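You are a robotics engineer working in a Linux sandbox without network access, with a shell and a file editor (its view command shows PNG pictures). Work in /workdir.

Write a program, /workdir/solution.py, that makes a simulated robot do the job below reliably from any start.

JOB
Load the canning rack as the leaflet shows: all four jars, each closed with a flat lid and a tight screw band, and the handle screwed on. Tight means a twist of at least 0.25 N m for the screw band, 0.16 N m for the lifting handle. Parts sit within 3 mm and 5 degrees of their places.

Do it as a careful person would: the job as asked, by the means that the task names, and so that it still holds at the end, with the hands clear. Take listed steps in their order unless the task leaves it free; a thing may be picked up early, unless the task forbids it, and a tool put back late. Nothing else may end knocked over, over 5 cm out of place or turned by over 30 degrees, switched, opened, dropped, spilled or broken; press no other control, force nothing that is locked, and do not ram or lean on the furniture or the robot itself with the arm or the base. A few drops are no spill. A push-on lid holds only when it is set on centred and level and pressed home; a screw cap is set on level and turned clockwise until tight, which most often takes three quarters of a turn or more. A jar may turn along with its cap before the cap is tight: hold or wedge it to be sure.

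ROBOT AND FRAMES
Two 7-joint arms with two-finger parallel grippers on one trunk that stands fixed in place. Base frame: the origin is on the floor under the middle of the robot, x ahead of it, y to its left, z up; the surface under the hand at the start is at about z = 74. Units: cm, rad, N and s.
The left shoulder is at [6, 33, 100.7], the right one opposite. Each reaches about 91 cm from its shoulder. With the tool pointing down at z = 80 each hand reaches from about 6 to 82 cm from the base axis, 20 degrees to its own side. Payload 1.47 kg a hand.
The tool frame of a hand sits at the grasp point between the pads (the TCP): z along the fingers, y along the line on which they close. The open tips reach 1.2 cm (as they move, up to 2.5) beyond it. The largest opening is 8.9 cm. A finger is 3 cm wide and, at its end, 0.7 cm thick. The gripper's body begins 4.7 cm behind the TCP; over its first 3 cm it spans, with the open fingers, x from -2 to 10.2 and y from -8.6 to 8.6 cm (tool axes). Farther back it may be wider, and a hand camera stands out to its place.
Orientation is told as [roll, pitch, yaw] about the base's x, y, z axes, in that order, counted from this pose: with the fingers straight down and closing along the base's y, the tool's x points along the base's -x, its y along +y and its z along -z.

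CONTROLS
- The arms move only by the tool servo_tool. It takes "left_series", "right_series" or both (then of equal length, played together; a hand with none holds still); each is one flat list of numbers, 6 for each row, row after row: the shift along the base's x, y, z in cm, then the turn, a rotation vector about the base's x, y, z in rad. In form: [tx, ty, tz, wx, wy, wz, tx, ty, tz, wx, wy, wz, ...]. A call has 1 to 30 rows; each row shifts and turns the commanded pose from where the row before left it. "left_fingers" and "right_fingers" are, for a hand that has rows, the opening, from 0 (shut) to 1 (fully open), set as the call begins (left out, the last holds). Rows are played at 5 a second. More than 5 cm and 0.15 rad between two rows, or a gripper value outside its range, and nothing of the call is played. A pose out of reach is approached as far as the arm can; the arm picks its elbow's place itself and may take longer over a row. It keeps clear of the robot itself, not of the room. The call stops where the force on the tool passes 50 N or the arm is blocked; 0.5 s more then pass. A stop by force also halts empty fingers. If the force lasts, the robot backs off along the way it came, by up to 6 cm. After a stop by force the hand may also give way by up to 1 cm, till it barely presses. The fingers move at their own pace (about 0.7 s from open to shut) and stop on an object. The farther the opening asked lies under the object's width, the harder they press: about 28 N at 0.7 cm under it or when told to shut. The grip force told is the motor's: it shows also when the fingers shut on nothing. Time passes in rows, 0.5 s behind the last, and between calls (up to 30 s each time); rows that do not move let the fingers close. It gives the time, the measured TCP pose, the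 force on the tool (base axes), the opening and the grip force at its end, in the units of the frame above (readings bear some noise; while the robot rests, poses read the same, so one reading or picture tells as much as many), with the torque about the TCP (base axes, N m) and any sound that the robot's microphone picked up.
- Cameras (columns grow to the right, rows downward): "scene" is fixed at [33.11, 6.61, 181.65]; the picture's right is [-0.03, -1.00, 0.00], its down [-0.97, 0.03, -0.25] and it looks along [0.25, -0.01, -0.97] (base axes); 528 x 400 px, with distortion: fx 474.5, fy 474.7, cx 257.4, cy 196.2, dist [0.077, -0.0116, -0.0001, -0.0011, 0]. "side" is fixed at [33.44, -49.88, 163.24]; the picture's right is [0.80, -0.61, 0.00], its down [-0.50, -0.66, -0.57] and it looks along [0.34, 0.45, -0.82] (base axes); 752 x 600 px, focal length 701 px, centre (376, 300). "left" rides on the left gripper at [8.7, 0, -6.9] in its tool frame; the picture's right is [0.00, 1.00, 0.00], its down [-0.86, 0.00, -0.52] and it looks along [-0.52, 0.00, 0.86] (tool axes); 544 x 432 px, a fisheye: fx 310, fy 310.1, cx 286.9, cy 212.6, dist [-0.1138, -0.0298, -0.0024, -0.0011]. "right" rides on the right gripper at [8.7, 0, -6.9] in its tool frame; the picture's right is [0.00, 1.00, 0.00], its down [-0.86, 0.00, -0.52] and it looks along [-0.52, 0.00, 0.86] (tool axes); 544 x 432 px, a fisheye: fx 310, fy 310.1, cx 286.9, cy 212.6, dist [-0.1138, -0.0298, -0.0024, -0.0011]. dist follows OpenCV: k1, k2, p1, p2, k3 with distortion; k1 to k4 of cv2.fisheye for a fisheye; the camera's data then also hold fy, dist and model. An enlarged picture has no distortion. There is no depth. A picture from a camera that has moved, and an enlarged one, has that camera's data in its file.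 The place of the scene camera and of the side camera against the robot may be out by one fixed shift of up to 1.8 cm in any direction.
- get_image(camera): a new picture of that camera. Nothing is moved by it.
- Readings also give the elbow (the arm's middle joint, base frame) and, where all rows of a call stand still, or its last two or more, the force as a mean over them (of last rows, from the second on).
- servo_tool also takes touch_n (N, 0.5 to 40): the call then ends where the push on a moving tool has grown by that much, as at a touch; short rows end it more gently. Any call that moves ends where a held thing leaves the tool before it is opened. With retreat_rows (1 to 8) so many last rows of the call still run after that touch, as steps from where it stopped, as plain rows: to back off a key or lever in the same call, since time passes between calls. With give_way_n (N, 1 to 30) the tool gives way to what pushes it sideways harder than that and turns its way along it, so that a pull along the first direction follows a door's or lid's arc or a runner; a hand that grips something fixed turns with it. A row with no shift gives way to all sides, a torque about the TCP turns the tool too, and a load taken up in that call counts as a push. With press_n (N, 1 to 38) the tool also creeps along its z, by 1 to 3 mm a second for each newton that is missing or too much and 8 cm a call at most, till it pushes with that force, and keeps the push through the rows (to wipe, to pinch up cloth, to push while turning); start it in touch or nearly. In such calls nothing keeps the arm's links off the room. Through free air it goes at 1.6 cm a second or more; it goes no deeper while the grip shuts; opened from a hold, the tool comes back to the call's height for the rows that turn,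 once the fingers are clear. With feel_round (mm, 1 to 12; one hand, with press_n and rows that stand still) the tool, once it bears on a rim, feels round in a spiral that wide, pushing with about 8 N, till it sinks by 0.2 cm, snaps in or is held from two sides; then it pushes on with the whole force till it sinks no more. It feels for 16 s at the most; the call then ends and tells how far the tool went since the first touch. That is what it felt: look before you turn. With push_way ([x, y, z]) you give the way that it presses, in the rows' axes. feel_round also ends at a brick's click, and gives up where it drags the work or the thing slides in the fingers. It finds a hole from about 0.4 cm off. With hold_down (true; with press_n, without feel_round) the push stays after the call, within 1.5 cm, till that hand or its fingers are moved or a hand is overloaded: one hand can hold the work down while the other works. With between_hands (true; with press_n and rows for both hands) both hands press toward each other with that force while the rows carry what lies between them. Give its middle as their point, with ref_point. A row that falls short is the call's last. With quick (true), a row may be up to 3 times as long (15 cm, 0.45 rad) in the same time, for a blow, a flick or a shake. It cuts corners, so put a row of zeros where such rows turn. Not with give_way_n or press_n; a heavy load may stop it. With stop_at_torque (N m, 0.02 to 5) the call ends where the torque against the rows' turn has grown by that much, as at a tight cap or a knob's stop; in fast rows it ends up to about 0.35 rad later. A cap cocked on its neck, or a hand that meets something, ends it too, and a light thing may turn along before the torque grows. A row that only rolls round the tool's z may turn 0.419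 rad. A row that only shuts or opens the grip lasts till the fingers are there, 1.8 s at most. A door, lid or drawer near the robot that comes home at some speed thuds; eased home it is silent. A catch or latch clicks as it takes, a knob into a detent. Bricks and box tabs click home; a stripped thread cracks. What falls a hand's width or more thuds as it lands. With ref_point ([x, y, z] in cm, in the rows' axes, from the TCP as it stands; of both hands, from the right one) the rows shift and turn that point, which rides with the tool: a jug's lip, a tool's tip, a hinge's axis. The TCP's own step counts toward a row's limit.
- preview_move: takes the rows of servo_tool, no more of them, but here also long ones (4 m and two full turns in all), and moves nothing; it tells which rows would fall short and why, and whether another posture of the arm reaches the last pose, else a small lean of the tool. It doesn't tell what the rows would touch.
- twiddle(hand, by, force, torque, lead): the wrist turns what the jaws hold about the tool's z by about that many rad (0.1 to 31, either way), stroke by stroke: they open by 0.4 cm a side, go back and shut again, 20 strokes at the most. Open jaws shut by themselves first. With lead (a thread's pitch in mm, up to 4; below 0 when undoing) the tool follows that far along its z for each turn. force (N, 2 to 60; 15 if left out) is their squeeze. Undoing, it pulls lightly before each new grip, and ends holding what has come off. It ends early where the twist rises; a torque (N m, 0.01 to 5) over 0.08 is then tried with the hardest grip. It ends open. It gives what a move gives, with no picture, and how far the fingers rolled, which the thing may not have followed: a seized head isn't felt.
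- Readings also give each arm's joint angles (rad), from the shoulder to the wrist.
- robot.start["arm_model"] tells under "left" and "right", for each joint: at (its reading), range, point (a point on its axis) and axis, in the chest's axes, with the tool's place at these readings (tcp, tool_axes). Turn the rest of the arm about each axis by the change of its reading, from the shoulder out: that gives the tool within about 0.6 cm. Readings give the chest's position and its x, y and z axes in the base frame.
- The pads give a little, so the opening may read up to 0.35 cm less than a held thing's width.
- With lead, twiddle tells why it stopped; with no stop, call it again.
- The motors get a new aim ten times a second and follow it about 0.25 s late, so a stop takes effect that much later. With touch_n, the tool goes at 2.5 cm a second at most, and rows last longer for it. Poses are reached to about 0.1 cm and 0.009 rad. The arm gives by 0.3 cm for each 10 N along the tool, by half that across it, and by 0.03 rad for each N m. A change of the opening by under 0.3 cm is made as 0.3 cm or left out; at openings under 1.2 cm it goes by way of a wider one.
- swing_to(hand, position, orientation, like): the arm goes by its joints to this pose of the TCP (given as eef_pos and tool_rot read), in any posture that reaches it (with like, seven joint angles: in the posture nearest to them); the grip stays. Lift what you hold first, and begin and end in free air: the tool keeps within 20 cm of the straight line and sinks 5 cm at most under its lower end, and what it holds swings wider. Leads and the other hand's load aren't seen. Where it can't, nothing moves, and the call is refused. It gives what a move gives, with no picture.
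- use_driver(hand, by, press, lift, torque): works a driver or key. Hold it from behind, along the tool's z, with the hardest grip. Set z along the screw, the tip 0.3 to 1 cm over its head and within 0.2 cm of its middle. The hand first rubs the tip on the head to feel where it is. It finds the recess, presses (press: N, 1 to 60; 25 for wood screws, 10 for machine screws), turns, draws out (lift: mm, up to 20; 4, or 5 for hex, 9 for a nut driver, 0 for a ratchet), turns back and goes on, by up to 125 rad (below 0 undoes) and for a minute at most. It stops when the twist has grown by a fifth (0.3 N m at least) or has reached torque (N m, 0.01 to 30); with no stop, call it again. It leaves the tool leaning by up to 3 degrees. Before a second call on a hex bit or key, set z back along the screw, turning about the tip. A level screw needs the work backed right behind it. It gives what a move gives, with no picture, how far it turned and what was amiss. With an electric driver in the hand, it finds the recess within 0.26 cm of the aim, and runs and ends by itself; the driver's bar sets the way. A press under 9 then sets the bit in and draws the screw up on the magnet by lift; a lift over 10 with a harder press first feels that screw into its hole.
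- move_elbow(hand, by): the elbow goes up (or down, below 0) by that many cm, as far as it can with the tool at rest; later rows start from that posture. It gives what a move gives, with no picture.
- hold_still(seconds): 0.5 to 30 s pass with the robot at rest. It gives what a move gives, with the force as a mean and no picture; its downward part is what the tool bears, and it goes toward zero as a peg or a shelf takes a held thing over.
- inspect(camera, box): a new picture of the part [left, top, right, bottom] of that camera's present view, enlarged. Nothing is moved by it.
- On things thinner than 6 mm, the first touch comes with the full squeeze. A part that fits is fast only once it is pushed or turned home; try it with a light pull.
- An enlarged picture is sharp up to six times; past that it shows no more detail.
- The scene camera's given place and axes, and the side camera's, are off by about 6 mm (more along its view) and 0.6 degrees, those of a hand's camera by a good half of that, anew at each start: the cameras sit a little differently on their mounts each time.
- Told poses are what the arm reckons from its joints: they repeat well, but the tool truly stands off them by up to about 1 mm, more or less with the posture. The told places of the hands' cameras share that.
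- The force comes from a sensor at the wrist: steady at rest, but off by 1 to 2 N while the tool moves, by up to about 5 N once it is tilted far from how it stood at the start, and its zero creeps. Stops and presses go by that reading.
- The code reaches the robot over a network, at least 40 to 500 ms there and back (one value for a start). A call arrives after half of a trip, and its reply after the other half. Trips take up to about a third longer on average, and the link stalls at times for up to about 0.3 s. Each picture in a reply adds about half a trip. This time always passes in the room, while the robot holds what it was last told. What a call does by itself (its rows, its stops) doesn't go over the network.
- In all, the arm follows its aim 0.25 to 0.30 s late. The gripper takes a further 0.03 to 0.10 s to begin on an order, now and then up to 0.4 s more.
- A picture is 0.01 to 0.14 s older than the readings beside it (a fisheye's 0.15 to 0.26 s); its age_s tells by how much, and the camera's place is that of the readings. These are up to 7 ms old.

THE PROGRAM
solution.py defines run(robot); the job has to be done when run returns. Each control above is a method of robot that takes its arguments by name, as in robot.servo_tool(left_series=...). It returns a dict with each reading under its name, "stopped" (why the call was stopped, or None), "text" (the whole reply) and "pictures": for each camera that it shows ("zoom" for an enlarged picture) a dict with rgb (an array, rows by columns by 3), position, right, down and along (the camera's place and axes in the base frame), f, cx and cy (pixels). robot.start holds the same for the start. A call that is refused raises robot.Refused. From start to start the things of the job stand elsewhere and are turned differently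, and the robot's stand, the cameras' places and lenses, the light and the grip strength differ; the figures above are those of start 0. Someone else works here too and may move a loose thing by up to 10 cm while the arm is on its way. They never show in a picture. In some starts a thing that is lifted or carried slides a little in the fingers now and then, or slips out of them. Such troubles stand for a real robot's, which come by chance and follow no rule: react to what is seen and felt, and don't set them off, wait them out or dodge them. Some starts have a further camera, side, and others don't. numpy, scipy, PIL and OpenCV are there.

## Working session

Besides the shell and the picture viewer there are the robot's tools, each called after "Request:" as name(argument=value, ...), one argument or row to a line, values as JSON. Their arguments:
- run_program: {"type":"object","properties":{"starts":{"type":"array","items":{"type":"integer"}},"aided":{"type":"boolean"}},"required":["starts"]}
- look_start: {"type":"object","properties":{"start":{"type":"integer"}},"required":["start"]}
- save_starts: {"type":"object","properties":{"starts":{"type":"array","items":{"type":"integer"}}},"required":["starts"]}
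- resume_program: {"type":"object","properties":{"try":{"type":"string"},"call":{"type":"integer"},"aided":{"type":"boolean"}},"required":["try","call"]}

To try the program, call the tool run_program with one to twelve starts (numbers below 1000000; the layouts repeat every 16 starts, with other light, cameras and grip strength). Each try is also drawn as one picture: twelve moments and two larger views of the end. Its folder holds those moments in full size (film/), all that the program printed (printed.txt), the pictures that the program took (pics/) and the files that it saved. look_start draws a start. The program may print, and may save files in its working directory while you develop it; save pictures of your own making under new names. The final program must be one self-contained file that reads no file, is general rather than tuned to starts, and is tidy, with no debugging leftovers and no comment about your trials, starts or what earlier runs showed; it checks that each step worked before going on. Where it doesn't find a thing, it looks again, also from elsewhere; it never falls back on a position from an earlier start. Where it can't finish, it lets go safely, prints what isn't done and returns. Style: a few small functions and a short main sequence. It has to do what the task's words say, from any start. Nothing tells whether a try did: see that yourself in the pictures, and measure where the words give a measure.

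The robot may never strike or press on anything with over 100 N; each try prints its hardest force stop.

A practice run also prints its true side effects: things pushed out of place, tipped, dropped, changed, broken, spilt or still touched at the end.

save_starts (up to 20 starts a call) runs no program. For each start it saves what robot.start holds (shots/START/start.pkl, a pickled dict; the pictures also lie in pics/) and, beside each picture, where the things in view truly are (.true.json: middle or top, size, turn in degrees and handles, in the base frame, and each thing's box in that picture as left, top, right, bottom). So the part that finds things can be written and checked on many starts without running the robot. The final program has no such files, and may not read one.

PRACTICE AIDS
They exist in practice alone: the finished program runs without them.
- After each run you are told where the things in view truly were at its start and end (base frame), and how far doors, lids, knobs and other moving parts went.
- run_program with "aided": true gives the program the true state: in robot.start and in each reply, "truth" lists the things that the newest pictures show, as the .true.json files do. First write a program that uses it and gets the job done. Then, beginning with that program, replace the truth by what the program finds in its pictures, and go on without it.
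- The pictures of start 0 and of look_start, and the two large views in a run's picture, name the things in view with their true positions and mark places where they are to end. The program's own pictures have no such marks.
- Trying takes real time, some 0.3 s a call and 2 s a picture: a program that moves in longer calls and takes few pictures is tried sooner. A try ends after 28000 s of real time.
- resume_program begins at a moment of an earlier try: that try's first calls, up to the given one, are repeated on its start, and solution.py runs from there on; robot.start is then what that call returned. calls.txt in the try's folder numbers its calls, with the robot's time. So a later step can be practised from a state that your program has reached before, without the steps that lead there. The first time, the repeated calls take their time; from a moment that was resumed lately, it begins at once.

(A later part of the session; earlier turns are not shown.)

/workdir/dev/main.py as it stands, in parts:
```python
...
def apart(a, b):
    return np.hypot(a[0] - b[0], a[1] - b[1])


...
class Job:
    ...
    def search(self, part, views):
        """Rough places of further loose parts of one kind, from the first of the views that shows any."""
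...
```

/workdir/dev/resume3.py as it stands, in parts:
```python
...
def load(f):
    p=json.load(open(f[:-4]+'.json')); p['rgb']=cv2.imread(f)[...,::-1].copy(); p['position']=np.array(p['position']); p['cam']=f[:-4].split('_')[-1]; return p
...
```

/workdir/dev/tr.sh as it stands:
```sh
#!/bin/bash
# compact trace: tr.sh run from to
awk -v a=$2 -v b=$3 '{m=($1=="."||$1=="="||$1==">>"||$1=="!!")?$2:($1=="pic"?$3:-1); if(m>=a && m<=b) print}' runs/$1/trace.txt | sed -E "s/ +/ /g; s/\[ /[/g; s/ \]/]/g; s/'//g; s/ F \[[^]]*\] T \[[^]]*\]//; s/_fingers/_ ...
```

Request:
run_program(
  starts=[220,223,125,126,136,137,138,139,128,129,132,135],
  aided=true,
)

```text
start 220: the program ran to its end; ended at 913 s after 469 calls; force stops 0; side effects: none; picture: runs/061_start220/film.png
truly, at the start (base frame, cm): canning rack middle [70.5, -3.9, 75.4], turned -66.0 degrees; canning jar middle [46.6, 21.2, 77.3], turned 105.0 degrees; flat lid middle [52.0, 12.0, 76.2], turned -90.0 degrees; canning jar middle [61.0, 38.2, 77.3], turned -53.0 degrees; flat lid middle [52.0, 4.0, 76.2], turned -90.0 degrees; canning jar middle [74.1, 41.6, 77.3], turned 11.0 degrees; flat lid middle [52.0, -4.0, 76.2], turned -90.0 degrees; canning jar middle [59.6, 17.4, 77.3], turned -103.0 degrees; flat lid middle [52.0, -12.0, 76.2], turned -90.0 degrees; screw band middle [43.8, -1.4, 74.7], turned -79.0 degrees; screw band middle [81.5, -28.9, 74.7], turned -8.0 degrees; screw band middle [81.3, -38.7, 74.7], turned 54.0 degrees; screw band middle [56.4, -44.3, 74.7], turned 167.0 degrees; lifting handle middle [63.4, -30.3, 75.7], turned -116.0 degrees; lid stand middle [52.0, 0.0, 75.0], turned -90.0 degrees
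truly, at the end (base frame, cm): canning rack middle [70.2, -4.0, 75.4], turned -66.0 degrees; canning jar middle [76.4, -6.3, 78.2], turned 38.0 degrees; flat lid middle [72.6, 2.2, 81.5], turned 170.0 degrees; canning jar middle [64.0, -1.7, 78.2], turned -119.0 degrees; flat lid middle [64.0, -1.6, 81.5], turned -128.0 degrees; canning jar middle [72.5, 2.2, 78.2], turned -122.0 degrees; flat lid middle [76.5, -6.2, 81.5], turned -139.0 degrees; canning jar middle [67.8, -10.2, 78.2], turned -163.0 degrees; flat lid middle [67.8, -10.1, 81.5], turned -144.0 degrees; screw band middle [64.0, -1.7, 81.2], turned 140.0 degrees; screw band middle [67.8, -10.2, 81.2], turned -126.0 degrees; screw band middle [76.4, -6.3, 81.2], turned -54.0 degrees; screw band middle [72.5, 2.2, 81.2], turned 10.0 degrees; lifting handle middle [70.2, -4.0, 81.6], turned -158.0 degrees
DONE 466

start 223: the program ran to its end; ended at 991 s after 523 calls; force stops 0; side effects: none; picture: runs/061_start223/film.png
truly, at the start (base frame, cm): canning rack middle [72.9, 7.9, 75.4], turned 98.0 degrees; canning jar middle [77.0, 36.7, 77.3], turned 71.0 degrees; flat lid middle [53.8, 27.5, 76.2], turned -84.0 degrees; canning jar middle [64.7, 25.3, 77.3], turned -90.0 degrees; flat lid middle [54.6, 19.5, 76.2], turned -84.0 degrees; canning jar middle [60.1, 40.0, 77.3], turned 85.0 degrees; flat lid middle [55.4, 11.5, 76.2], turned -84.0 degrees; canning jar middle [43.0, 22.9, 77.3], turned 108.0 degrees; flat lid middle [56.1, 3.6, 76.2], turned -84.0 degrees; screw band middle [40.6, 9.6, 74.7], turned 61.0 degrees; screw band middle [69.7, -33.0, 74.7], turned -35.0 degrees; screw band middle [60.5, -9.0, 74.7], turned -180.0 degrees; screw band middle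 [85.9, -21.3, 74.7], turned -18.0 degrees; lifting handle middle [46.3, -8.4, 75.7], turned -25.0 degrees; lid stand middle [55.0, 15.5, 75.0], turned -84.0 degrees
truly, at the end (base frame, cm): canning rack middle [74.2, 7.6, 75.4], turned 94.0 degrees; canning jar middle [78.6, 12.6, 78.2], turned -73.0 degrees; flat lid middle [69.2, 11.9, 81.5], turned -142.0 degrees; canning jar middle [79.2, 3.2, 78.2], turned -158.0 degrees; flat lid middle [78.5, 12.6, 81.5], turned 142.0 degrees; canning jar middle [69.1, 12.0, 78.2], turned 20.0 degrees; flat lid middle [69.9, 2.6, 81.5], turned -133.0 degrees; canning jar middle [69.8, 2.6, 78.2], turned 48.0 degrees; flat lid middle [79.3, 3.2, 81.5], turned -134.0 degrees; screw band middle [78.6, 12.6, 81.2], turned -144.0 degrees; screw band middle [69.1, 12.0, 81.2], turned -139.0 degrees; screw band middle [79.2, 3.2, 81.2], turned 45.0 degrees; screw band middle [69.8, 2.6, 81.2], turned -146.0 degrees; lifting handle middle [74.2, 7.6, 81.6], turned -119.0 degrees
DONE 520

start 125: the program ran to its end; ended at 1272 s after 654 calls; force stops 0; side effects: none; picture: runs/061_start125/film.png
truly, at the start (base frame, cm): canning rack middle [74.3, -11.8, 75.4], turned 72.0 degrees; canning jar middle [59.9, 27.7, 77.3], turned -69.0 degrees; flat lid middle [57.2, 2.3, 76.2], turned -90.0 degrees; canning jar middle [70.7, 19.5, 77.3], turned 40.0 degrees; flat lid middle [57.3, -5.7, 76.2], turned -90.0 degrees; canning jar middle [80.3, 13.0, 77.3], turned -13.0 degrees; flat lid middle [57.3, -13.7, 76.2], turned -90.0 degrees; canning jar middle [44.9, 8.5, 77.3], turned 59.0 degrees; flat lid middle [57.3, -21.7, 76.2], turned -90.0 degrees; screw band middle [50.0, -16.0, 74.7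], turned 95.0 degrees; screw band middle [75.9, -36.3, 74.7], turned 23.0 degrees; screw band middle [61.9, -50.0, 74.7], turned -151.0 degrees; screw band middle [87.7, -36.0, 74.7], turned 77.0 degrees; lifting handle middle [54.1, -36.7, 75.7], turned -76.0 degrees; lid stand middle [57.3, -9.7, 75.0], turned -90.0 degrees
truly, at the end (base frame, cm): canning rack middle [74.9, -11.4, 75.4], turned 69.0 degrees; canning jar middle [72.1, -5.3, 78.2], turned -144.0 degrees; flat lid middle [72.1, -5.3, 81.5], turned -149.0 degrees; canning jar middle [81.0, -8.7, 78.2], turned -121.0 degrees; flat lid middle [80.9, -8.7, 81.5], turned 121.0 degrees; canning jar middle [77.6, -17.4, 78.2], turned -149.0 degrees; flat lid middle [77.6, -17.4, 81.5], turned 133.0 degrees; canning jar middle [68.8, -14.2, 78.2], turned -8.0 degrees; flat lid middle [68.9, -14.1, 81.5], turned -121.0 degrees; screw band middle [68.8, -14.2, 81.2], turned -39.0 degrees; screw band middle [77.6, -17.4, 81.2], turned -174.0 degrees; screw band middle [72.1, -5.3, 81.2], turned 103.0 degrees; screw band middle [81.0, -8.7, 81.2], turned -138.0 degrees; lifting handle middle [74.9, -11.4, 81.6], turned -168.0 degrees
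DONE 651

start 126: the program ran to its end; ended at 1040 s after 472 calls; force stops 0; side effects: none; picture: runs/061_start126/film.png
truly, at the start (base frame, cm): canning rack middle [67.3, 3.4, 75.4], turned -88.0 degrees; canning jar middle [80.1, 25.0, 77.3], turned -8.0 degrees; flat lid middle [43.9, 20.4, 76.2], turned -73.0 degrees; canning jar middle [61.6, 20.5, 77.3], turned -173.0 degrees; flat lid middle [46.2, 12.8, 76.2], turned -73.0 degrees; canning jar middle [71.4, 23.5, 77.3], turned 103.0 degrees; flat lid middle [48.5, 5.1, 76.2], turned -73.0 degrees; canning jar middle [68.8, 36.1, 77.3], turned 70.0 degrees; flat lid middle [50.8, -2.6, 76.2], turned -73.0 degrees; screw band middle [49.3, -29.1, 74.7], turned 52.0 degrees; screw band middle [77.6, -12.3, 74.7], turned 68.0 degrees; screw band middle [84.2, -23.2, 74.7], turned 118.0 degrees; screw band middle [61.7, -27.6, 74.7], turned 160.0 degrees; lifting handle middle [64.8, -17.8, 75.7], turned -170.0 degrees; lid stand middle [47.4, 8.9, 75.0], turned -73.0 degrees
truly, at the end (base frame, cm): canning rack middle [68.0, 3.1, 75.4], turned -95.0 degrees; canning jar middle [63.7, 8.2, 78.2], turned -78.0 degrees; flat lid middle [73.1, 7.3, 81.5], turned -117.0 degrees; canning jar middle [62.9, -1.1, 78.2], turned 122.0 degrees; flat lid middle [63.7, 8.2, 81.5], turned -126.0 degrees; canning jar middle [72.3, -1.9, 78.2], turned -36.0 degrees; flat lid middle [72.3, -1.9, 81.5], turned 151.0 degrees; canning jar middle [73.0, 7.4, 78.2], turned 6.0 degrees; flat lid middle [63.0, -1.0, 81.5], turned -151.0 degrees; screw band middle [73.0, 7.4, 81.2], turned -50.0 degrees; screw band middle [62.9, -1.1, 81.2], turned -58.0 degrees; screw band middle [72.3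, -1.9, 81.2], turned -80.0 degrees; screw band middle [63.7, 8.2, 81.2], turned 40.0 degrees; lifting handle middle [68.0, 3.1, 81.6], turned -145.0 degrees
DONE 469

start 136: the program ran to its end; ended at 1032 s after 518 calls; force stops 0; side effects: none; picture: runs/061_start136/film.png
truly, at the start (base frame, cm): canning rack middle [69.6, -6.1, 75.4], turned -82.0 degrees; canning jar middle [65.8, 10.8, 77.3], turned 148.0 degrees; flat lid middle [52.5, -2.7, 76.2], turned -92.0 degrees; canning jar middle [56.1, 23.0, 77.3], turned -11.0 degrees; flat lid middle [52.2, -10.7, 76.2], turned -92.0 degrees; canning jar middle [86.2, 20.6, 77.3], turned -97.0 degrees; flat lid middle [51.9, -18.7, 76.2], turned -92.0 degrees; canning jar middle [76.0, 18.3, 77.3], turned -29.0 degrees; flat lid middle [51.6, -26.7, 76.2], turned -92.0 degrees; screw band middle [76.4, -23.5, 74.7], turned 144.0 degrees; screw band middle [87.1, -41.2, 74.7], turned 59.0 degrees; screw band middle [42.6, -8.0, 74.7], turned 75.0 degrees; screw band middle [59.0, -35.3, 74.7], turned 86.0 degrees; lifting handle middle [67.7, -27.8, 75.7], turned -104.0 degrees; lid stand middle [52.0, -14.7, 75.0], turned -92.0 degrees
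truly, at the end (base frame, cm): canning rack middle [70.7, -5.6, 75.4], turned -90.0 degrees; canning jar middle [66.0, -10.4, 78.2], turned 82.0 degrees; flat lid middle [75.5, -10.3, 81.5], turned 134.0 degrees; canning jar middle [65.9, -1.0, 78.2], turned -76.0 degrees; flat lid middle [66.1, -10.3, 81.5], turned -162.0 degrees; canning jar middle [75.4, -0.8, 78.2], turned -164.0 degrees; flat lid middle [65.9, -0.9, 81.5], turned -144.0 degrees; canning jar middle [75.4, -10.3, 78.2], turned -169.0 degrees; flat lid middle [75.4, -0.7, 81.5], turned -126.0 degrees; screw band middle [66.0, -10.4, 81.2], turned 9.0 degrees; screw band middle [75.4, -0.8, 81.2], turned -54.0 degrees; screw band middle [65.9, -1.0, 81.2], turned -70.0 degrees; screw band middle [75.4, -10.3, 81.2], turned -114.0 degrees; lifting handle middle [70.7, -5.6, 81.6], turned -160.0 degrees
DONE 515

start 137: the program ran to its end; ended at 1164 s after 483 calls; force stops 0; side effects: none; picture: runs/061_start137/film.png
truly, at the start (base frame, cm): canning rack middle [69.5, -3.9, 75.4], turned -173.0 degrees; canning jar middle [71.9, 32.4, 77.3], turned 129.0 degrees; flat lid middle [52.9, 10.0, 76.2], turned -90.0 degrees; canning jar middle [82.8, 23.0, 77.3], turned 154.0 degrees; flat lid middle [52.9, 2.0, 76.2], turned -90.0 degrees; canning jar middle [71.6, 20.7, 77.3], turned 118.0 degrees; flat lid middle [52.8, -6.0, 76.2], turned -90.0 degrees; canning jar middle [56.5, 26.9, 77.3], turned 93.0 degrees; flat lid middle [52.8, -14.0, 76.2], turned -90.0 degrees; screw band middle [38.2, -12.6, 74.7], turned -7.0 degrees; screw band middle [61.5, -48.0, 74.7], turned -166.0 degrees; screw band middle [89.3, -34.7, 74.7], turned -29.0 degrees; screw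 band middle [69.1, -36.2, 74.7], turned -32.0 degrees; lifting handle middle [78.6, -25.0, 75.7], turned -15.0 degrees; lid stand middle [52.9, -2.0, 75.0], turned -90.0 degrees
truly, at the end (base frame, cm): canning rack middle [69.7, -3.8, 75.4], turned -173.0 degrees; canning jar middle [73.7, 1.5, 78.2], turned 1.0 degrees; flat lid middle [73.7, 1.5, 81.5], turned 167.0 degrees; canning jar middle [75.0, -7.9, 78.2], turned 22.0 degrees; flat lid middle [64.5, 0.2, 81.5], turned -116.0 degrees; canning jar middle [65.7, -9.0, 78.2], turned 67.0 degrees; flat lid middle [65.7, -9.0, 81.5], turned -147.0 degrees; canning jar middle [64.4, 0.2, 78.2], turned 42.0 degrees; flat lid middle [75.1, -7.9, 81.5], turned 157.0 degrees; screw band middle [64.4, 0.2, 81.2], turned -109.0 degrees; screw band middle [73.7, 1.5, 81.2], turned 34.0 degrees; screw band middle [75.0, -7.9, 81.2], turned 144.0 degrees; screw band middle [65.7, -9.0, 81.2], turned -151.0 degrees; lifting handle middle [69.7, -3.8, 81.6], turned -138.0 degrees
DONE 480

start 138: the program ran to its end; ended at 986 s after 513 calls; force stops 0; side effects: none; picture: runs/061_start138/film.png
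truly, at the start (base frame, cm): canning rack middle [69.5, 13.6, 75.4], turned 157.0 degrees; canning jar middle [42.9, 20.3, 77.3], turned 97.0 degrees; flat lid middle [51.6, 21.7, 76.2], turned -91.0 degrees; canning jar middle [74.3, 32.1, 77.3], turned 110.0 degrees; flat lid middle [51.4, 13.7, 76.2], turned -91.0 degrees; canning jar middle [60.4, 32.0, 77.3], turned 83.0 degrees; flat lid middle [51.3, 5.7, 76.2], turned -91.0 degrees; canning jar middle [82.9, 37.9, 77.3], turned 20.0 degrees; flat lid middle [51.1, -2.2, 76.2], turned -91.0 degrees; screw band middle [81.8, -32.5, 74.7], turned 28.0 degrees; screw band middle [52.9, -13.1, 74.7], turned -4.0 degrees; screw band middle [68.9, -37.2, 74.7], turned 100.0 degrees; screw band middle [56.8, -33.8, 74.7], turned -83.0 degrees; lifting handle middle [67.8, -17.9, 75.7], turned 59.0 degrees; lid stand middle [51.4, 9.7, 75.0], turned -91.0 degrees
truly, at the end (base frame, cm): canning rack middle [69.1, 13.8, 75.4], turned 153.0 degrees; canning jar middle [67.0, 20.1, 78.2], turned 10.0 degrees; flat lid middle [75.4, 15.8, 81.5], turned -155.0 degrees; canning jar middle [71.2, 7.5, 78.2], turned 53.0 degrees; flat lid middle [62.8, 11.6, 81.5], turned -107.0 degrees; canning jar middle [62.8, 11.7, 78.2], turned 30.0 degrees; flat lid middle [71.3, 7.5, 81.5], turned -115.0 degrees; canning jar middle [75.3, 15.8, 78.2], turned -61.0 degrees; flat lid middle [67.0, 20.0, 81.5], turned -164.0 degrees; screw band middle [75.3, 15.8, 81.2], turned -97.0 degrees; screw band middle [71.2, 7.5, 81.2], turned -116.0 degrees; screw band middle [67.0, 20.1, 81.2], turned -49.0 degrees; screw band middle [62.8, 11.7, 81.2], turned -176.0 degrees; lifting handle middle [69.1, 13.8, 81.6], turned -109.0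 degrees
DONE 510

start 139: the program ran to its end; ended at 1019 s after 521 calls; force stops 0; side effects: none; picture: runs/061_start139/film.png
truly, at the start (base frame, cm): canning rack middle [72.6, -9.9, 75.4], turned 122.0 degrees; canning jar middle [39.9, -6.4, 77.3], turned -171.0 degrees; flat lid middle [48.3, 3.9, 76.2], turned -89.0 degrees; canning jar middle [55.1, 13.8, 77.3], turned 161.0 degrees; flat lid middle [48.5, -4.1, 76.2], turned -89.0 degrees; canning jar middle [68.5, 13.3, 77.3], turned -168.0 degrees; flat lid middle [48.7, -12.1, 76.2], turned -89.0 degrees; canning jar middle [80.3, 12.8, 77.3], turned -125.0 degrees; flat lid middle [48.8, -20.1, 76.2], turned -89.0 degrees; screw band middle [61.8, -29.7, 74.7], turned -11.0 degrees; screw band middle [66.7, -37.7, 74.7], turned -165.0 degrees; screw band middle [73.7, -48.6, 74.7], turned 84.0 degrees; screw band middle [80.4, -36.8, 74.7], turned -2.0 degrees; lifting handle middle [39.8, -34.6, 75.7], turned 53.0 degrees; lid stand middle [48.6, -8.1, 75.0], turned -89.0 degrees
truly, at the end (base frame, cm): canning rack middle [72.6, -9.7, 75.4], turned 121.0 degrees; canning jar middle [66.2, -8.1, 78.2], turned 111.0 degrees; flat lid middle [66.2, -8.1, 81.5], turned -168.0 degrees; canning jar middle [74.3, -3.2, 78.2], turned 2.0 degrees; flat lid middle [74.3, -3.2, 81.5], turned 120.0 degrees; canning jar middle [71.1, -16.2, 78.2], turned 134.0 degrees; flat lid middle [79.0, -11.2, 81.5], turned -127.0 degrees; canning jar middle [79.0, -11.3, 78.2], turned -157.0 degrees; flat lid middle [71.1, -16.1, 81.5], turned -125.0 degrees; screw band middle [71.1, -16.2, 81.2], turned -133.0 degrees; screw band middle [74.3, -3.2, 81.2], turned -14.0 degrees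; screw band middle [66.2, -8.1, 81.2], turned -39.0 degrees; screw band middle [79.0, -11.3, 81.2], turned -94.0 degrees; lifting handle middle [72.6, -9.7, 81.6], turned -149.0 degrees
DONE 518

start 128: the program ran to its end; ended at 1127 s after 485 calls; force stops 0; side effects: none; picture: runs/061_start128/film.png
truly, at the start (base frame, cm): canning rack middle [69.5, 8.1, 75.4], turned 105.0 degrees; canning jar middle [70.3, 33.3, 77.3], turned -16.0 degrees; flat lid middle [52.0, 17.0, 76.2], turned -90.0 degrees; canning jar middle [66.4, 25.3, 77.3], turned -177.0 degrees; flat lid middle [52.0, 9.0, 76.2], turned -90.0 degrees; canning jar middle [79.8, 46.5, 77.3], turned 151.0 degrees; flat lid middle [52.0, 1.0, 76.2], turned -90.0 degrees; canning jar middle [86.8, 34.0, 77.3], turned 166.0 degrees; flat lid middle [52.0, -7.0, 76.2], turned -90.0 degrees; screw band middle [61.1, -14.5, 74.7], turned -176.0 degrees; screw band middle [80.7, -21.1, 74.7], turned -177.0 degrees; screw band middle [42.1, -3.6, 74.7], turned 98.0 degrees; screw band middle [51.7, -17.6, 74.7], turned 9.0 degrees; lifting handle middle [63.0, -36.6, 75.7], turned 157.0 degrees; lid stand middle [52.0, 5.0, 75.0], turned -90.0 degrees
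truly, at the end (base frame, cm): canning rack middle [69.8, 7.8, 75.4], turned 104.0 degrees; canning jar middle [75.6, 4.4, 78.2], turned -59.0 degrees; flat lid middle [64.1, 11.1, 81.5], turned -143.0 degrees; canning jar middle [66.4, 2.1, 78.2], turned 95.0 degrees; flat lid middle [75.7, 4.4, 81.5], turned -93.0 degrees; canning jar middle [73.2, 13.5, 78.2], turned 33.0 degrees; flat lid middle [66.4, 2.1, 81.5], turned -123.0 degrees; canning jar middle [64.1, 11.2, 78.2], turned 96.0 degrees; flat lid middle [73.2, 13.5, 81.5], turned -159.0 degrees; screw band middle [66.4, 2.1, 81.2], turned 59.0 degrees; screw band middle [75.6, 4.4, 81.2], turned 81.0 degrees; screw band middle [64.1, 11.2, 81.2], turned -24.0 degrees; screw band middle [73.2, 13.5, 81.2], turned -152.0 degrees; lifting handle middle [69.8, 7.8, 81.6], turned -145.0 degrees
DONE 482

start 129: the program ran to its end; ended at 1151 s after 517 calls; force stops 0; side effects: none; picture: runs/061_start129/film.png
truly, at the start (base frame, cm): canning rack middle [71.7, -4.6, 75.4], turned 100.0 degrees; canning jar middle [60.3, 12.9, 77.3], turned -52.0 degrees; flat lid middle [51.5, 3.6, 76.2], turned -95.0 degrees; canning jar middle [72.8, 34.1, 77.3], turned -32.0 degrees; flat lid middle [50.8, -4.4, 76.2], turned -95.0 degrees; canning jar middle [60.9, 25.0, 77.3], turned 80.0 degrees; flat lid middle [50.0, -12.3, 76.2], turned -95.0 degrees; canning jar middle [81.0, 12.5, 77.3], turned 159.0 degrees; flat lid middle [49.3, -20.3, 76.2], turned -95.0 degrees; screw band middle [61.6, -25.6, 74.7], turned 8.0 degrees; screw band middle [60.9, -36.5, 74.7], turned -91.0 degrees; screw band middle [76.2, -25.4, 74.7], turned 98.0 degrees; screw band middle [78.9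, -38.1, 74.7], turned -98.0 degrees; lifting handle middle [63.9, -41.7, 75.7], turned 55.0 degrees; lid stand middle [50.4, -8.4, 75.0], turned -95.0 degrees
truly, at the end (base frame, cm): canning rack middle [71.9, -4.3, 75.4], turned 92.0 degrees; canning jar middle [67.4, -9.2, 78.2], turned -120.0 degrees; flat lid middle [67.0, 0.3, 81.5], turned 168.0 degrees; canning jar middle [76.4, 0.6, 78.2], turned -133.0 degrees; flat lid middle [67.5, -9.1, 81.5], turned -147.0 degrees; canning jar middle [67.0, 0.2, 78.2], turned -27.0 degrees; flat lid middle [76.8, -8.9, 81.5], turned -141.0 degrees; canning jar middle [76.8, -8.8, 78.2], turned 107.0 degrees; flat lid middle [76.5, 0.6, 81.5], turned -135.0 degrees; screw band middle [67.4, -9.2, 81.2], turned -125.0 degrees; screw band middle [67.0, 0.2, 81.2], turned 119.0 degrees; screw band middle [76.8, -8.8, 81.2], turned -24.0 degrees; screw band middle [76.4, 0.6, 81.2], turned 123.0 degrees; lifting handle middle [71.9, -4.3, 81.6], turned -155.0 degrees
DONE 514

start 132: the program ran to its end; ended at 1131 s after 559 calls; force stops 0; side effects: none; picture: runs/061_start132/film.png
truly, at the start (base frame, cm): canning rack middle [73.3, -14.2, 75.4], turned -92.0 degrees; canning jar middle [73.2, 2.3, 77.3], turned 119.0 degrees; flat lid middle [51.7, 5.3, 76.2], turned -108.0 degrees; canning jar middle [61.5, 30.6, 77.3], turned 140.0 degrees; flat lid middle [49.2, -2.3, 76.2], turned -108.0 degrees; canning jar middle [63.5, 11.5, 77.3], turned 137.0 degrees; flat lid middle [46.7, -9.9, 76.2], turned -108.0 degrees; canning jar middle [46.0, 15.9, 77.3], turned 52.0 degrees; flat lid middle [44.2, -17.5, 76.2], turned -108.0 degrees; screw band middle [58.4, -46.5,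 74.7], turned 15.0 degrees; screw band middle [64.1, -31.8, 74.7], turned -16.0 degrees; screw band middle [74.0, -29.9, 74.7], turned -85.0 degrees; screw band middle [89.7, -40.0, 74.7], turned 28.0 degrees; lifting handle middle [46.7, -35.9, 75.7], turned -46.0 degrees; lid stand middle [48.0, -6.1, 75.0], turned -108.0 degrees
truly, at the end (base frame, cm): canning rack middle [74.3, -14.3, 75.4], turned -105.0 degrees; canning jar middle [77.6, -20.0, 78.2], turned -23.0 degrees; flat lid middle [71.1, -8.5, 81.5], turned 122.0 degrees; canning jar middle [71.0, -8.5, 78.2], turned -1.0 degrees; flat lid middle [80.1, -10.8, 81.5], turned 175.0 degrees; canning jar middle [68.6, -17.6, 78.2], turned 61.0 degrees; flat lid middle [77.7, -19.9, 81.5], turned 107.0 degrees; canning jar middle [80.1, -10.9, 78.2], turned -38.0 degrees; flat lid middle [68.7, -17.5, 81.5], turned -165.0 degrees; screw band middle [71.0, -8.5, 81.2], turned -150.0 degrees; screw band middle [68.6, -17.6, 81.2], turned -132.0 degrees; screw band middle [77.6, -20.0, 81.2], turned 67.0 degrees; screw band middle [80.1, -10.9, 81.2], turned -98.0 degrees; lifting handle middle [74.3, -14.3, 81.6], turned -163.0 degrees
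DONE 556

start 135: the program ran to its end; ended at 1136 s after 576 calls; force stops 0; side effects: none; picture: runs/061_start135/film.png
truly, at the start (base frame, cm): canning rack middle [70.9, 4.4, 75.4], turned 176.0 degrees; canning jar middle [42.0, 18.9, 77.3], turned -108.0 degrees; flat lid middle [55.0, 8.4, 76.2], turned -95.0 degrees; canning jar middle [78.0, 31.0, 77.3], turned -52.0 degrees; flat lid middle [54.3, 0.4, 76.2], turned -95.0 degrees; canning jar middle [54.8, 20.8, 77.3], turned -174.0 degrees; flat lid middle [53.6, -7.6, 76.2], turned -95.0 degrees; canning jar middle [65.8, 26.7, 77.3], turned 51.0 degrees; flat lid middle [52.8, -15.5, 76.2], turned -95.0 degrees; screw band middle [70.8, -27.8, 74.7], turned -154.0 degrees; screw band middle [55.5, -26.4, 74.7], turned 24.0 degrees; screw band middle [74.9, -16.3, 74.7], turned -102.0 degrees; screw band middle [91.2, -36.8, 74.7], turned 163.0 degrees; lifting handle middle [53.2, -39.1, 75.7], turned 40.0 degrees; lid stand middle [53.9, -3.6, 75.0], turned -95.0 degrees
truly, at the end (base frame, cm): canning rack middle [70.5, 4.9, 75.4], turned 172.0 degrees; canning jar middle [66.5, 10.2, 78.2], turned 34.0 degrees; flat lid middle [65.1, 0.8, 81.5], turned -155.0 degrees; canning jar middle [75.8, 9.0, 78.2], turned -104.0 degrees; flat lid middle [74.5, -0.5, 81.5], turned -131.0 degrees; canning jar middle [65.1, 0.9, 78.2], turned 116.0 degrees; flat lid middle [75.8, 9.0, 81.5], turned -110.0 degrees; canning jar middle [74.4, -0.4, 78.2], turned 5.0 degrees; flat lid middle [66.6, 10.2, 81.5], turned 71.0 degrees; screw band middle [65.1, 0.9, 81.2], turned 78.0 degrees; screw band middle [75.8, 9.0, 81.2], turned -73.0 degrees; screw band middle [74.4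, -0.4, 81.2], turned 146.0 degrees; screw band middle [66.5, 10.2, 81.2], turned -114.0 degrees; lifting handle middle [70.5, 4.9, 81.6], turned -109.0 degrees
DONE 573
```

```bash
cd /workdir; python3 dev/summ.py 061 | cut -c1-330; python3 dev/rel.py '061_*' | cut -c1-200 | tail -20; python3 - <<'E'
import glob,re,numpy as np
for d in sorted(glob.glob('runs/061_*')):
    L=[l for l in open(d+'/trace.txt') if l.strip().startswith('.')]
    q=[(int(l.split()[1]),np.array(re.search(r'q \[([^\]]*)\]',l).group(1).split(),float)) for l in L]
    print(d[5:],'flipped at',[n for n,x in q if abs(x[4])>1.6][:14],'swings',sum('swing' in l for l in L))
E
```

```text
061_start125 DONE  4:0.11 4:0.11 4:0.11 1:0.00 | .33 .32 .07 .26 .30 .27 .26 .33 .31 .38 .27 | feel:J1 nofind@537:H0 lift:H0
061_start126 DONE  4:0.09 4:0.18 4:0.09 1:0.00 | .37 .34 .34 .42 .31 | feel:J3 feel:J1 nofind@360:H0 lift:H0
061_start128 DONE  4:0.12 4:0.22 4:0.12 1:0.00 | .44 .32 .38 .30 .35 .27 | nofind@374:H0 lift:H0
061_start129 DONE  4:0.06 4:0.13 4:0.06 1:0.00 | .38 .36 .31 .38 .29 .35 .32 | feel:B3 nofind@407:H0 lift:H0
061_start132 DONE  4:0.10 4:0.19 4:0.10 1:0.00 | .29 .41 .40 .20 .34 .25 .31 .42 .29 | feel:J2 nogrip@53:J0 feel:J1 nofind@450:H0 lift:H0
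061_start135 DONE  4:0.11 4:0.15 4:0.11 1:0.00 | .27 .36 .42 .26 .39 .10 .28 .35 .33 | nogrip@40:J2 feel:J2 nofind@464:H0 lift:H0
061_start136 DONE  4:0.14 4:0.21 4:0.14 1:0.00 | .39 .37 .38 .26 .39 .27 | REACH@192:B3 REACH@193:B3 REACH@194:B3 REACH@195:B3 REACH@196:B3 nofind@376:H0 nofind@380:H0 nofind@382:H0 nofind@386:H0 nofind@392:H0 nofind@398:H0 nofind@400:H0 nofind@402:H0 nofind@406:H0 nofind@408:H0 lift:H0
061_start137 DONE  4:0.11 4:0.18 4:0.11 1:0.00 | .42 .38 .38 .48 .28 | nogrip@27:J2 nofind@359:H0 lift:H0 nofind@371:H0 lift:H0
061_start138 DONE  4:0.12 4:0.15 4:0.12 1:0.00 | .39 .40 .33 .30 .31 .45 .29 | nofind@390:H0 lift:H0 nofind@402:H0 lift:H0
061_start139 DONE  4:0.12 4:0.12 4:0.12 1:0.00 | .37 .37 .28 .34 .31 .36 .30 | nofind@390:H0 lift:H0 LEFT@408:H0 nofind@411:H0 nofind@413:H0 noplace@413:H0
061_start220 DONE  4:0.08 4:0.21 4:0.08 1:0.00 | .38 .46 .46 .37 .27 | nofind@359:H0 lift:H0
061_start223 DONE  4:0.11 4:0.11 4:0.11 1:0.00 | .29 .33 .34 .32 .39 .29 | LEFT@64:J1 nofind@67:J1 nofind@69:J1 noplace@69:J1 nofind@404:H0 lift:H0
061_start137 2 g -0.76] 158 316 452 459
061_start137 3 g 0.53] 135 269 403 453 458
061_start137 1 g ] 155 311 452 459
061_start137 0 g ] 131 263 394 452 459
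061_start138 3 g -0.53] 154 311 450 459
061_start138 2 g 1.07] 157 311 452 458
061_start138 0 g 0.76] 155 314 452 459
061_start138 1 g ] 156 311 452 459 460
061_start139 3 g -0.17] 114 228 342 450 458
061_start139 2 g -1.15] 158 318 453 459
061_start139 0 g -0.61] 134 268 401 453 458 459
061_start139 1 g -0.06] 159 316 451 458
061_start220 2 g -0.82] 154 311 451 458
061_start220 3 g 0.52] 111 223 335 446 460
061_start220 1 g 0.12] 156 310 451 459
061_start220 0 g 1.52] 133 264 395 453 458
061_start223 3 g 0.36] 89 180 268 357 445 456 458
061_start223 2 g 1.46] 157 311 451 459
061_start223 0 g 0.32] 136 271 405 453 459
061_start223 1 g -0.29] 156 310 452 459
061_start125 flipped at [] swings 9
061_start126 flipped at [] swings 12
061_start128 flipped at [] swings 12
061_start129 flipped at [] swings 12
061_start132 flipped at [] swings 9
061_start135 flipped at [] swings 15
061_start136 flipped at [192, 193, 194, 195, 196] swings 16
061_start137 flipped at [] swings 15
061_start138 flipped at [] swings 16
061_start139 flipped at [] swings 10
061_start220 flipped at [] swings 16
061_start223 flipped at [] swings 13
```

```bash
cd /workdir && dev/tr.sh 061_start136 183 204 | cut -c1-175; echo; dev/tr.sh 061_start136 372 416 | grep -vE '^ \. ' | cut -c1-200
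```

```text
 . 183 servo r [touch_n] [75.02 -10.03 83.82] [-0. 0.45 -2.83] 5.36 27.7 q [2.88 -0.95 -2.33 1.44 -0.99 0.67 0.55] stopped in row 13 (right hand): the force on the tool change
 = 183 seat right BAND 3 [-1.15 0.1 2.59] 0.450 -> True 
 . 184 servo r [right_f] [75.11 -10.06 86.98] [-0. 0.45 -2.83] 6.56 0.0 q [2.86 -0.92 -2.29 1.42 -0.96 0.72 0.52] 
 . 185 servo r [right_f] [70.34 -11.63 87.44] [-0. 0.45 -2.82] 6.88 0.0 q [2.72 -0.77 -2.24 1.69 -0.98 0.63 0.6] 
 = 186 find_rack -> True err [-0.06 0.05] 0.2
 = 186 find BAND [74.84 -10.13 81.] -> [74.92 -10.08 81.] err [-0.08 0.02 -0.]
 = 186 place right BAND 3 [-1.15 0.1 2.59] 0.450 -> True 
 = 186 install BAND 3 -> None 
>> 186 tighten BAND 3
 . 187 servo r [right_f] [74.61 -14.99 87.48] [0. 0.45 -1.62] 6.88 0.0 q [2.72 -1.26 -1.89 1.02 -0.74 1.24 -1.07] 
 = 188 find_rack -> True err [-0. 0.17] 0.1
 = 188 find BAND [74.9 -10. 81.] -> [74.96 -9.96 81.] err [-0.04 0.14 -0.]
 . 189 servo r [] [74.92 -9.87 85.41] [0. 0.45 -1.61] 6.88 0.1 q [2.85 -1.31 -1.92 0.93 -0.76 1.22 -1.04] 
 . 190 servo r [touch_n] [74.98 -10.08 83.3] [-0. 0.45 -1.62] 6.88 0.0 q [2.84 -1.34 -1.93 0.95 -0.78 1.18 -1.04] 
 . 191 servo r [right_f] [74.97 -10.08 83.32] [-0. 0.45 -1.62] 5.36 28.1 q [2.84 -1.33 -1.93 0.95 -0.78 1.18 -1.04] 
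 = 191 grip right BAND [74.96 -9.96 80.45] 1.521 -> True 
 . 192 servo r [press_n, give_way_n, stop_at_torque] [74.81 -10.07 83.05] [-0.01 0.45 2.28] 5.36 27.8 q [3.08 -1.36 -1.79 0.97 -1.72 1.57 1.75] 
 !! 192 servo_tool right hand out of reach, approached as far as the arm can: row 20 (row 20: joint 1 at its end (1 is at the shoulder); short by 0.0 cm and 0.035 rad)
 . 193 servo r [right_f] [74.82 -10.05 83.03] [-0.01 0.45 2.28] 6.56 0.1 q [3.08 -1.37 -1.77 0.97 -1.73 1.59 1.75] 
 !! 193 servo_tool right hand out of reach, approached as far as the arm can: row 4 (row 4: joint 1 at its end (1 is at the shoulder); short by 0.9 cm and 0.0 rad)
 . 194 servo r [] [74.82 -10.19 83.45] [-0.01 0.45 2.29] 6.56 0.0 q [3.06 -1.5 -1.51 0.99 -1.99 1.72 1.71] 
 !! 194 servo_tool right hand out of reach, approached as far as the arm can: row 1 (row 1: joint 1 at its end (1 is at the shoulder); short by 1.8 cm and 0.0 rad)
 . 195 servo r [] [74.75 -10.29 84.44] [-0.01 0.45 2.28] 6.56 0.1 q [3.06 -1.49 -1.51 0.98 -1.98 1.73 1.71] 
 !! 195 servo_tool right hand out of reach, approached as far as the arm can: row 1 (row 1: joint 1 at its end (1 is at the shoulder); short by 1.0 cm and 0.0 rad)
 . 196 servo r [] [74.78 -10.29 85.17] [-0.01 0.45 2.28] 6.56 0.1 q [3.06 -1.48 -1.51 0.98 -1.97 1.74 1.71] 
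 !! 196 servo_tool right hand out of reach, approached as far as the arm can: row 1 (row 1: joint 1 at its end (1 is at the shoulder); short by 2.3 cm and 0.0 rad)
 . 197 swing r [] [42. -48.03 105.97] [-0. 0.45 2.84] 6.56 0.0 q [-0.39 -0.65 -0.03 2.51 0.05 0.84 -0.14] 
 . 198 servo r [right_f] [74.58 -14.89 87.53] [0. 0.45 -1.62] 6.84 0.0 q [0.09 0.9 0.06 1.04 0.43 1.15 -1.56] 
 = 199 find_rack -> True err [0.02 0.12] 0.2
 = 199 find BAND [74.93 -10.05 81.] -> [74.82 -10.01 81.] err [0.02 0.09 0.1]
 . 200 servo r [] [74.87 -10.02 85.4] [0. 0.45 -1.62] 6.84 0.1 q [0.16 0.98 0.07 0.97 0.42 1.11 -1.49] 
 . 201 servo r [touch_n] [74.84 -9.92 83.33] [0. 0.45 -1.62] 6.84 0.0 q [0.16 1. 0.08 0.99 0.42 1.07 -1.51] 
 . 202 servo r [right_f] [74.83 -9.94 83.37] [0. 0.45 -1.62] 5.32 27.1 q [0.16 1. 0.08 0.99 0.42 1.07 -1.51] 
 = 202 grip right BAND [74.82 -10.01 80.45] 1.522 -> True 
 . 203 servo r [press_n, give_way_n, stop_at_torque] [74.97 -10.13 83.13] [0. 0.46 2.27] 5.32 27.0 q [0.85 1.18 -0.87 0.99 0.39 1.07 1.17] 
 . 204 servo r [right_f] [74.77 -10.08 85.28] [0.01 0.45 2.27] 6.64 0.0 q [0.85 1.15 -0.87 0.97 0.38 1.11 1.16] 

 = 374 search HANDLE -> [[67.73 -27.28 75.6]] 
 = 376 find HANDLE [67.73 -27.28 74.] -> None 
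 = 378 search HANDLE -> [[67.91 -27.53 75.6] [61.51 -39.26 74.]] 
 = 380 find HANDLE [67.91 -27.53 74.] -> None 
 = 382 find HANDLE [61.51 -39.26 74.] -> None 
 = 384 search HANDLE -> [[67.96 -26.99 75.6]] 
 = 386 find HANDLE [67.96 -26.99 74.] -> None 
 = 389 search HANDLE -> [[68.34 -27.03 75.6]] 
 = 392 find HANDLE [68.34 -27.03 74.] -> None 
 = 395 search HANDLE -> [[53.65 -10.96 75.6] [55. -3.31 75.6] [53.02 -7.01 75.6]] 
 = 398 find HANDLE [53.65 -10.96 74.] -> None 
 = 400 find HANDLE [55. -3.31 74.] -> None 
 = 402 find HANDLE [53.02 -7.01 74.] -> None 
 = 404 search HANDLE -> [[67.89 -26.89 75.6] [63.57 -35.73 74.] [37.71 -23.02 74.]] 
 = 406 find HANDLE [67.89 -26.89 74.] -> None 
 = 408 find HANDLE [63.57 -35.73 74.] -> None 
>> 408 lift HANDLE [67.99 -26.63 75.6] 4.502
 = 413 free_spot [67.47 -28.99 77.18] right right -> [76. -38. 74.] 
```

```bash
cd /workdir && python3 - <<'E'
import glob,re,numpy as np
Q=[]
for d in sorted(glob.glob('runs/061_*')+glob.glob('runs/04[4-7]_*')):
    try: L=[l for l in open(d+'/trace.txt') if l.strip().startswith('.') and ' q [' in l]
    except: continue
    q=np.array([np.array(re.search(r'q \[([^\]]*)\]',l).group(1).split(),float) for l in L])
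    if len(q): print(d[5:],'max|q1|',abs(q[:,0]).max().round(2),'max|q3|',abs(q[:,2]).max().round(2),'max|q5|',abs(q[:,4]).max().round(2))
E
dev/tr.sh 061_start136 170 183 | grep '^ \.' | cut -c1-150
python3 - <<'E'
import pickle,cv2,numpy as np
L=pickle.load(open('runs/061_start136/log.pkl','rb'));T=[]
for n in (376,382,408,398):
    q=min(L,key=lambda q:abs(q['n']-n)); im=cv2.imdecode(q['rgb'],1)[...,::-1].copy(); cv2.putText(im,str(q['n']),(5,18),0,.6,(0,255,255),2);T.append(im)
cv2.imwrite('v/a.png',np.vstack([np.hstack(T[:2]),np.hstack(T[2:])]))
E
```

```text
061_start125 max|q1| 1.49 max|q3| 1.51 max|q5| 1.1
061_start126 max|q1| 1.45 max|q3| 1.57 max|q5| 1.15
061_start128 max|q1| 1.41 max|q3| 1.93 max|q5| 1.36
061_start129 max|q1| 1.43 max|q3| 1.54 max|q5| 0.99
061_start132 max|q1| 1.49 max|q3| 1.54 max|q5| 1.06
061_start135 max|q1| 1.54 max|q3| 1.57 max|q5| 1.1
061_start136 max|q1| 3.08 max|q3| 2.67 max|q5| 1.99
061_start137 max|q1| 1.43 max|q3| 1.57 max|q5| 1.03
061_start138 max|q1| 1.6 max|q3| 2.02 max|q5| 1.38
061_start139 max|q1| 1.48 max|q3| 1.54 max|q5| 1.03
061_start220 max|q1| 1.46 max|q3| 1.55 max|q5| 1.05
061_start223 max|q1| 2.88 max|q3| 2.88 max|q5| 1.53
 . 170 servo r [press_n] [66.53 -13.1 83.42] [-0.31 0.38 -3.14] 5.28 27.8 q [0.73 0.56 -0.47 1.87 1. 0.48 -0.53] 
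 . 171 servo r [press_n, ref_point] [65.89 -11.59 83.13] [-0.01 0.46 -3.04] 5.28 26.0 q [1.03 0.65 -0.69 1.92 0.72 0.33 -0.22] 
 . 172 servo r [right_f] [65.74 -11.69 85.65] [0. 0.45 -3.04] 6.6 0.1 q [1.09 0.61 -0.77 1.92 0.65 0.39 -0.16] 
 . 173 servo r [right_f] [61.11 -12.92 87.54] [0. 0.45 -2.79] 6.88 0.0 q [1.06 0.36 -0.7 2.13 0.63 0.33 -0.46] 
 . 175 servo r [right_f] [53.73 -35.35 87.42] [0. 0.45 3.1] 6.88 0.0 q [1.21 -0.09 -1.31 2.56 -0.35 0.17 0.26] 
 . 177 servo r [] [59.03 -35.32 79.07] [-0. 0.45 3.1] 6.88 0.0 q [2.49 -0.43 -2.67 2.27 -1.15 0.11 0.92] 
 . 178 servo r [touch_n] [58.89 -35.25 76.77] [-0. 0.45 3.09] 6.88 0.1 q [2.44 -0.52 -2.61 2.22 -1.42 0.15 1.15] 
 . 179 servo r [right_f] [58.94 -35.24 76.81] [0. 0.45 3.09] 5.36 27.4 q [2.44 -0.52 -2.61 2.22 -1.42 0.15 1.15] 
 . 180 servo r [] [69.27 -11.92 85.92] [0.01 0.45 -2.81] 5.36 27.7 q [2.72 -0.75 -2.27 1.75 -1.01 0.58 0.63] 
 . 182 servo r [] [75.01 -10.04 85.91] [-0. 0.45 -2.83] 5.36 27.8 q [2.88 -0.92 -2.31 1.43 -0.96 0.7 0.53] 
 . 183 servo r [touch_n] [75.02 -10.03 83.82] [-0. 0.45 -2.83] 5.36 27.7 q [2.88 -0.95 -2.33 1.44 -0.99 0.67 0.55] stopped in row 13 (right hand): the
```

View /workdir/v/a.png

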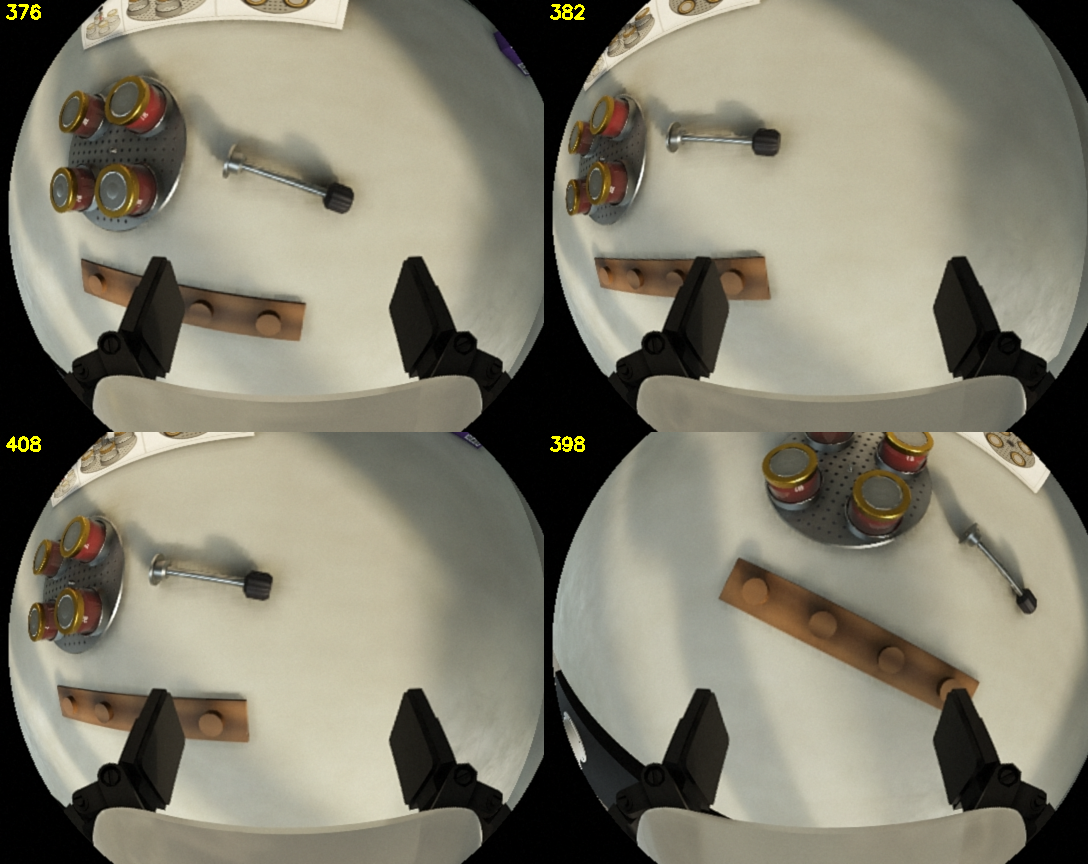

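```bash
cd /workdir && cat > dev/hscore.py <<'E'
import sys,pickle,glob,cv2,numpy as np
sys.path.insert(0,'dev')
from main import *
np.set_printoptions(precision=2,suppress=True)
D=[]
for f in sorted(glob.glob('runs/0[4-6]*/log.pkl')):
    try: L=pickle.load(open(f,'rb'))
    except Exception: continue
    k=0
    for q in L:
        if not q.get('truth'): continue
        hs=[t for t in q['truth'] if t['name']=='lifting handle' and 60<t['tilt']<120]
        if not hs: continue
        c=np.array(hs[0]['centre'])
        if q['cam'] in('left','right'):
            if apart(q['position'],c)>13 or q['position'][2]<104: continue
        elif k>0: continue
        else: k+=1
        D.append((f.split('/')[1],q,hs[0]))
pickle.dump(D,open('dev/hset.pkl','wb')); print(len(D),sum(d[1]['cam'] in('left','right') for d in D))
print(D[0][2])
E
python3 dev/hscore.py; ls shots | wc -l; ls dev
```

```text
194 116
{'name': 'lifting handle', 'centre': [67.7, -27.8, 75.7], 'size': [3.8, 3.8, 13.3], 'yaw': -104.0, 'tilt': 92, 'foot_top_z': [73.6, 77.8]}
16
aid.py
base.py
cam.py
chk048.py
cups.py
data.py
drops.py
dsum.py
e1.py
e10.py
e11.py
e2.py
e3.py
e4.py
e5.py
e6.py
e7.py
e8.py
e9.py
endstat.py
fk.py
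fp.py
ftfit.py
ftfit2.py
head.py
hscore.py
hset.pkl
inject.py
lastpics.py
lidheight.py
lidscore.py
lidstat.py
lj.py
m1.py
main.py
main_033.py
main_035.py
main_039.py
main_044.py
main_047.py
main_055.py
main_060.py
mont.py
motion.py
mounts.pkl
moved.py
offs.py
offs2.py
picrow.py
pre.py
r1.py
r2.py
r3.py
r4.py
r5.py
rackmove.py
rackturn.py
realdrops.py
rel.py
resume.py
resume2.py
resume3.py
show.py
summ.py
tr.sh
truthjob.py
truthvis.py
twists.py
vis1.py
vis2.py
vis3.py
wrap.py
x1.py
x2.py
x3.py
x4.py
x5.py
x6.py
x7.py
x8.py
x9.py
```

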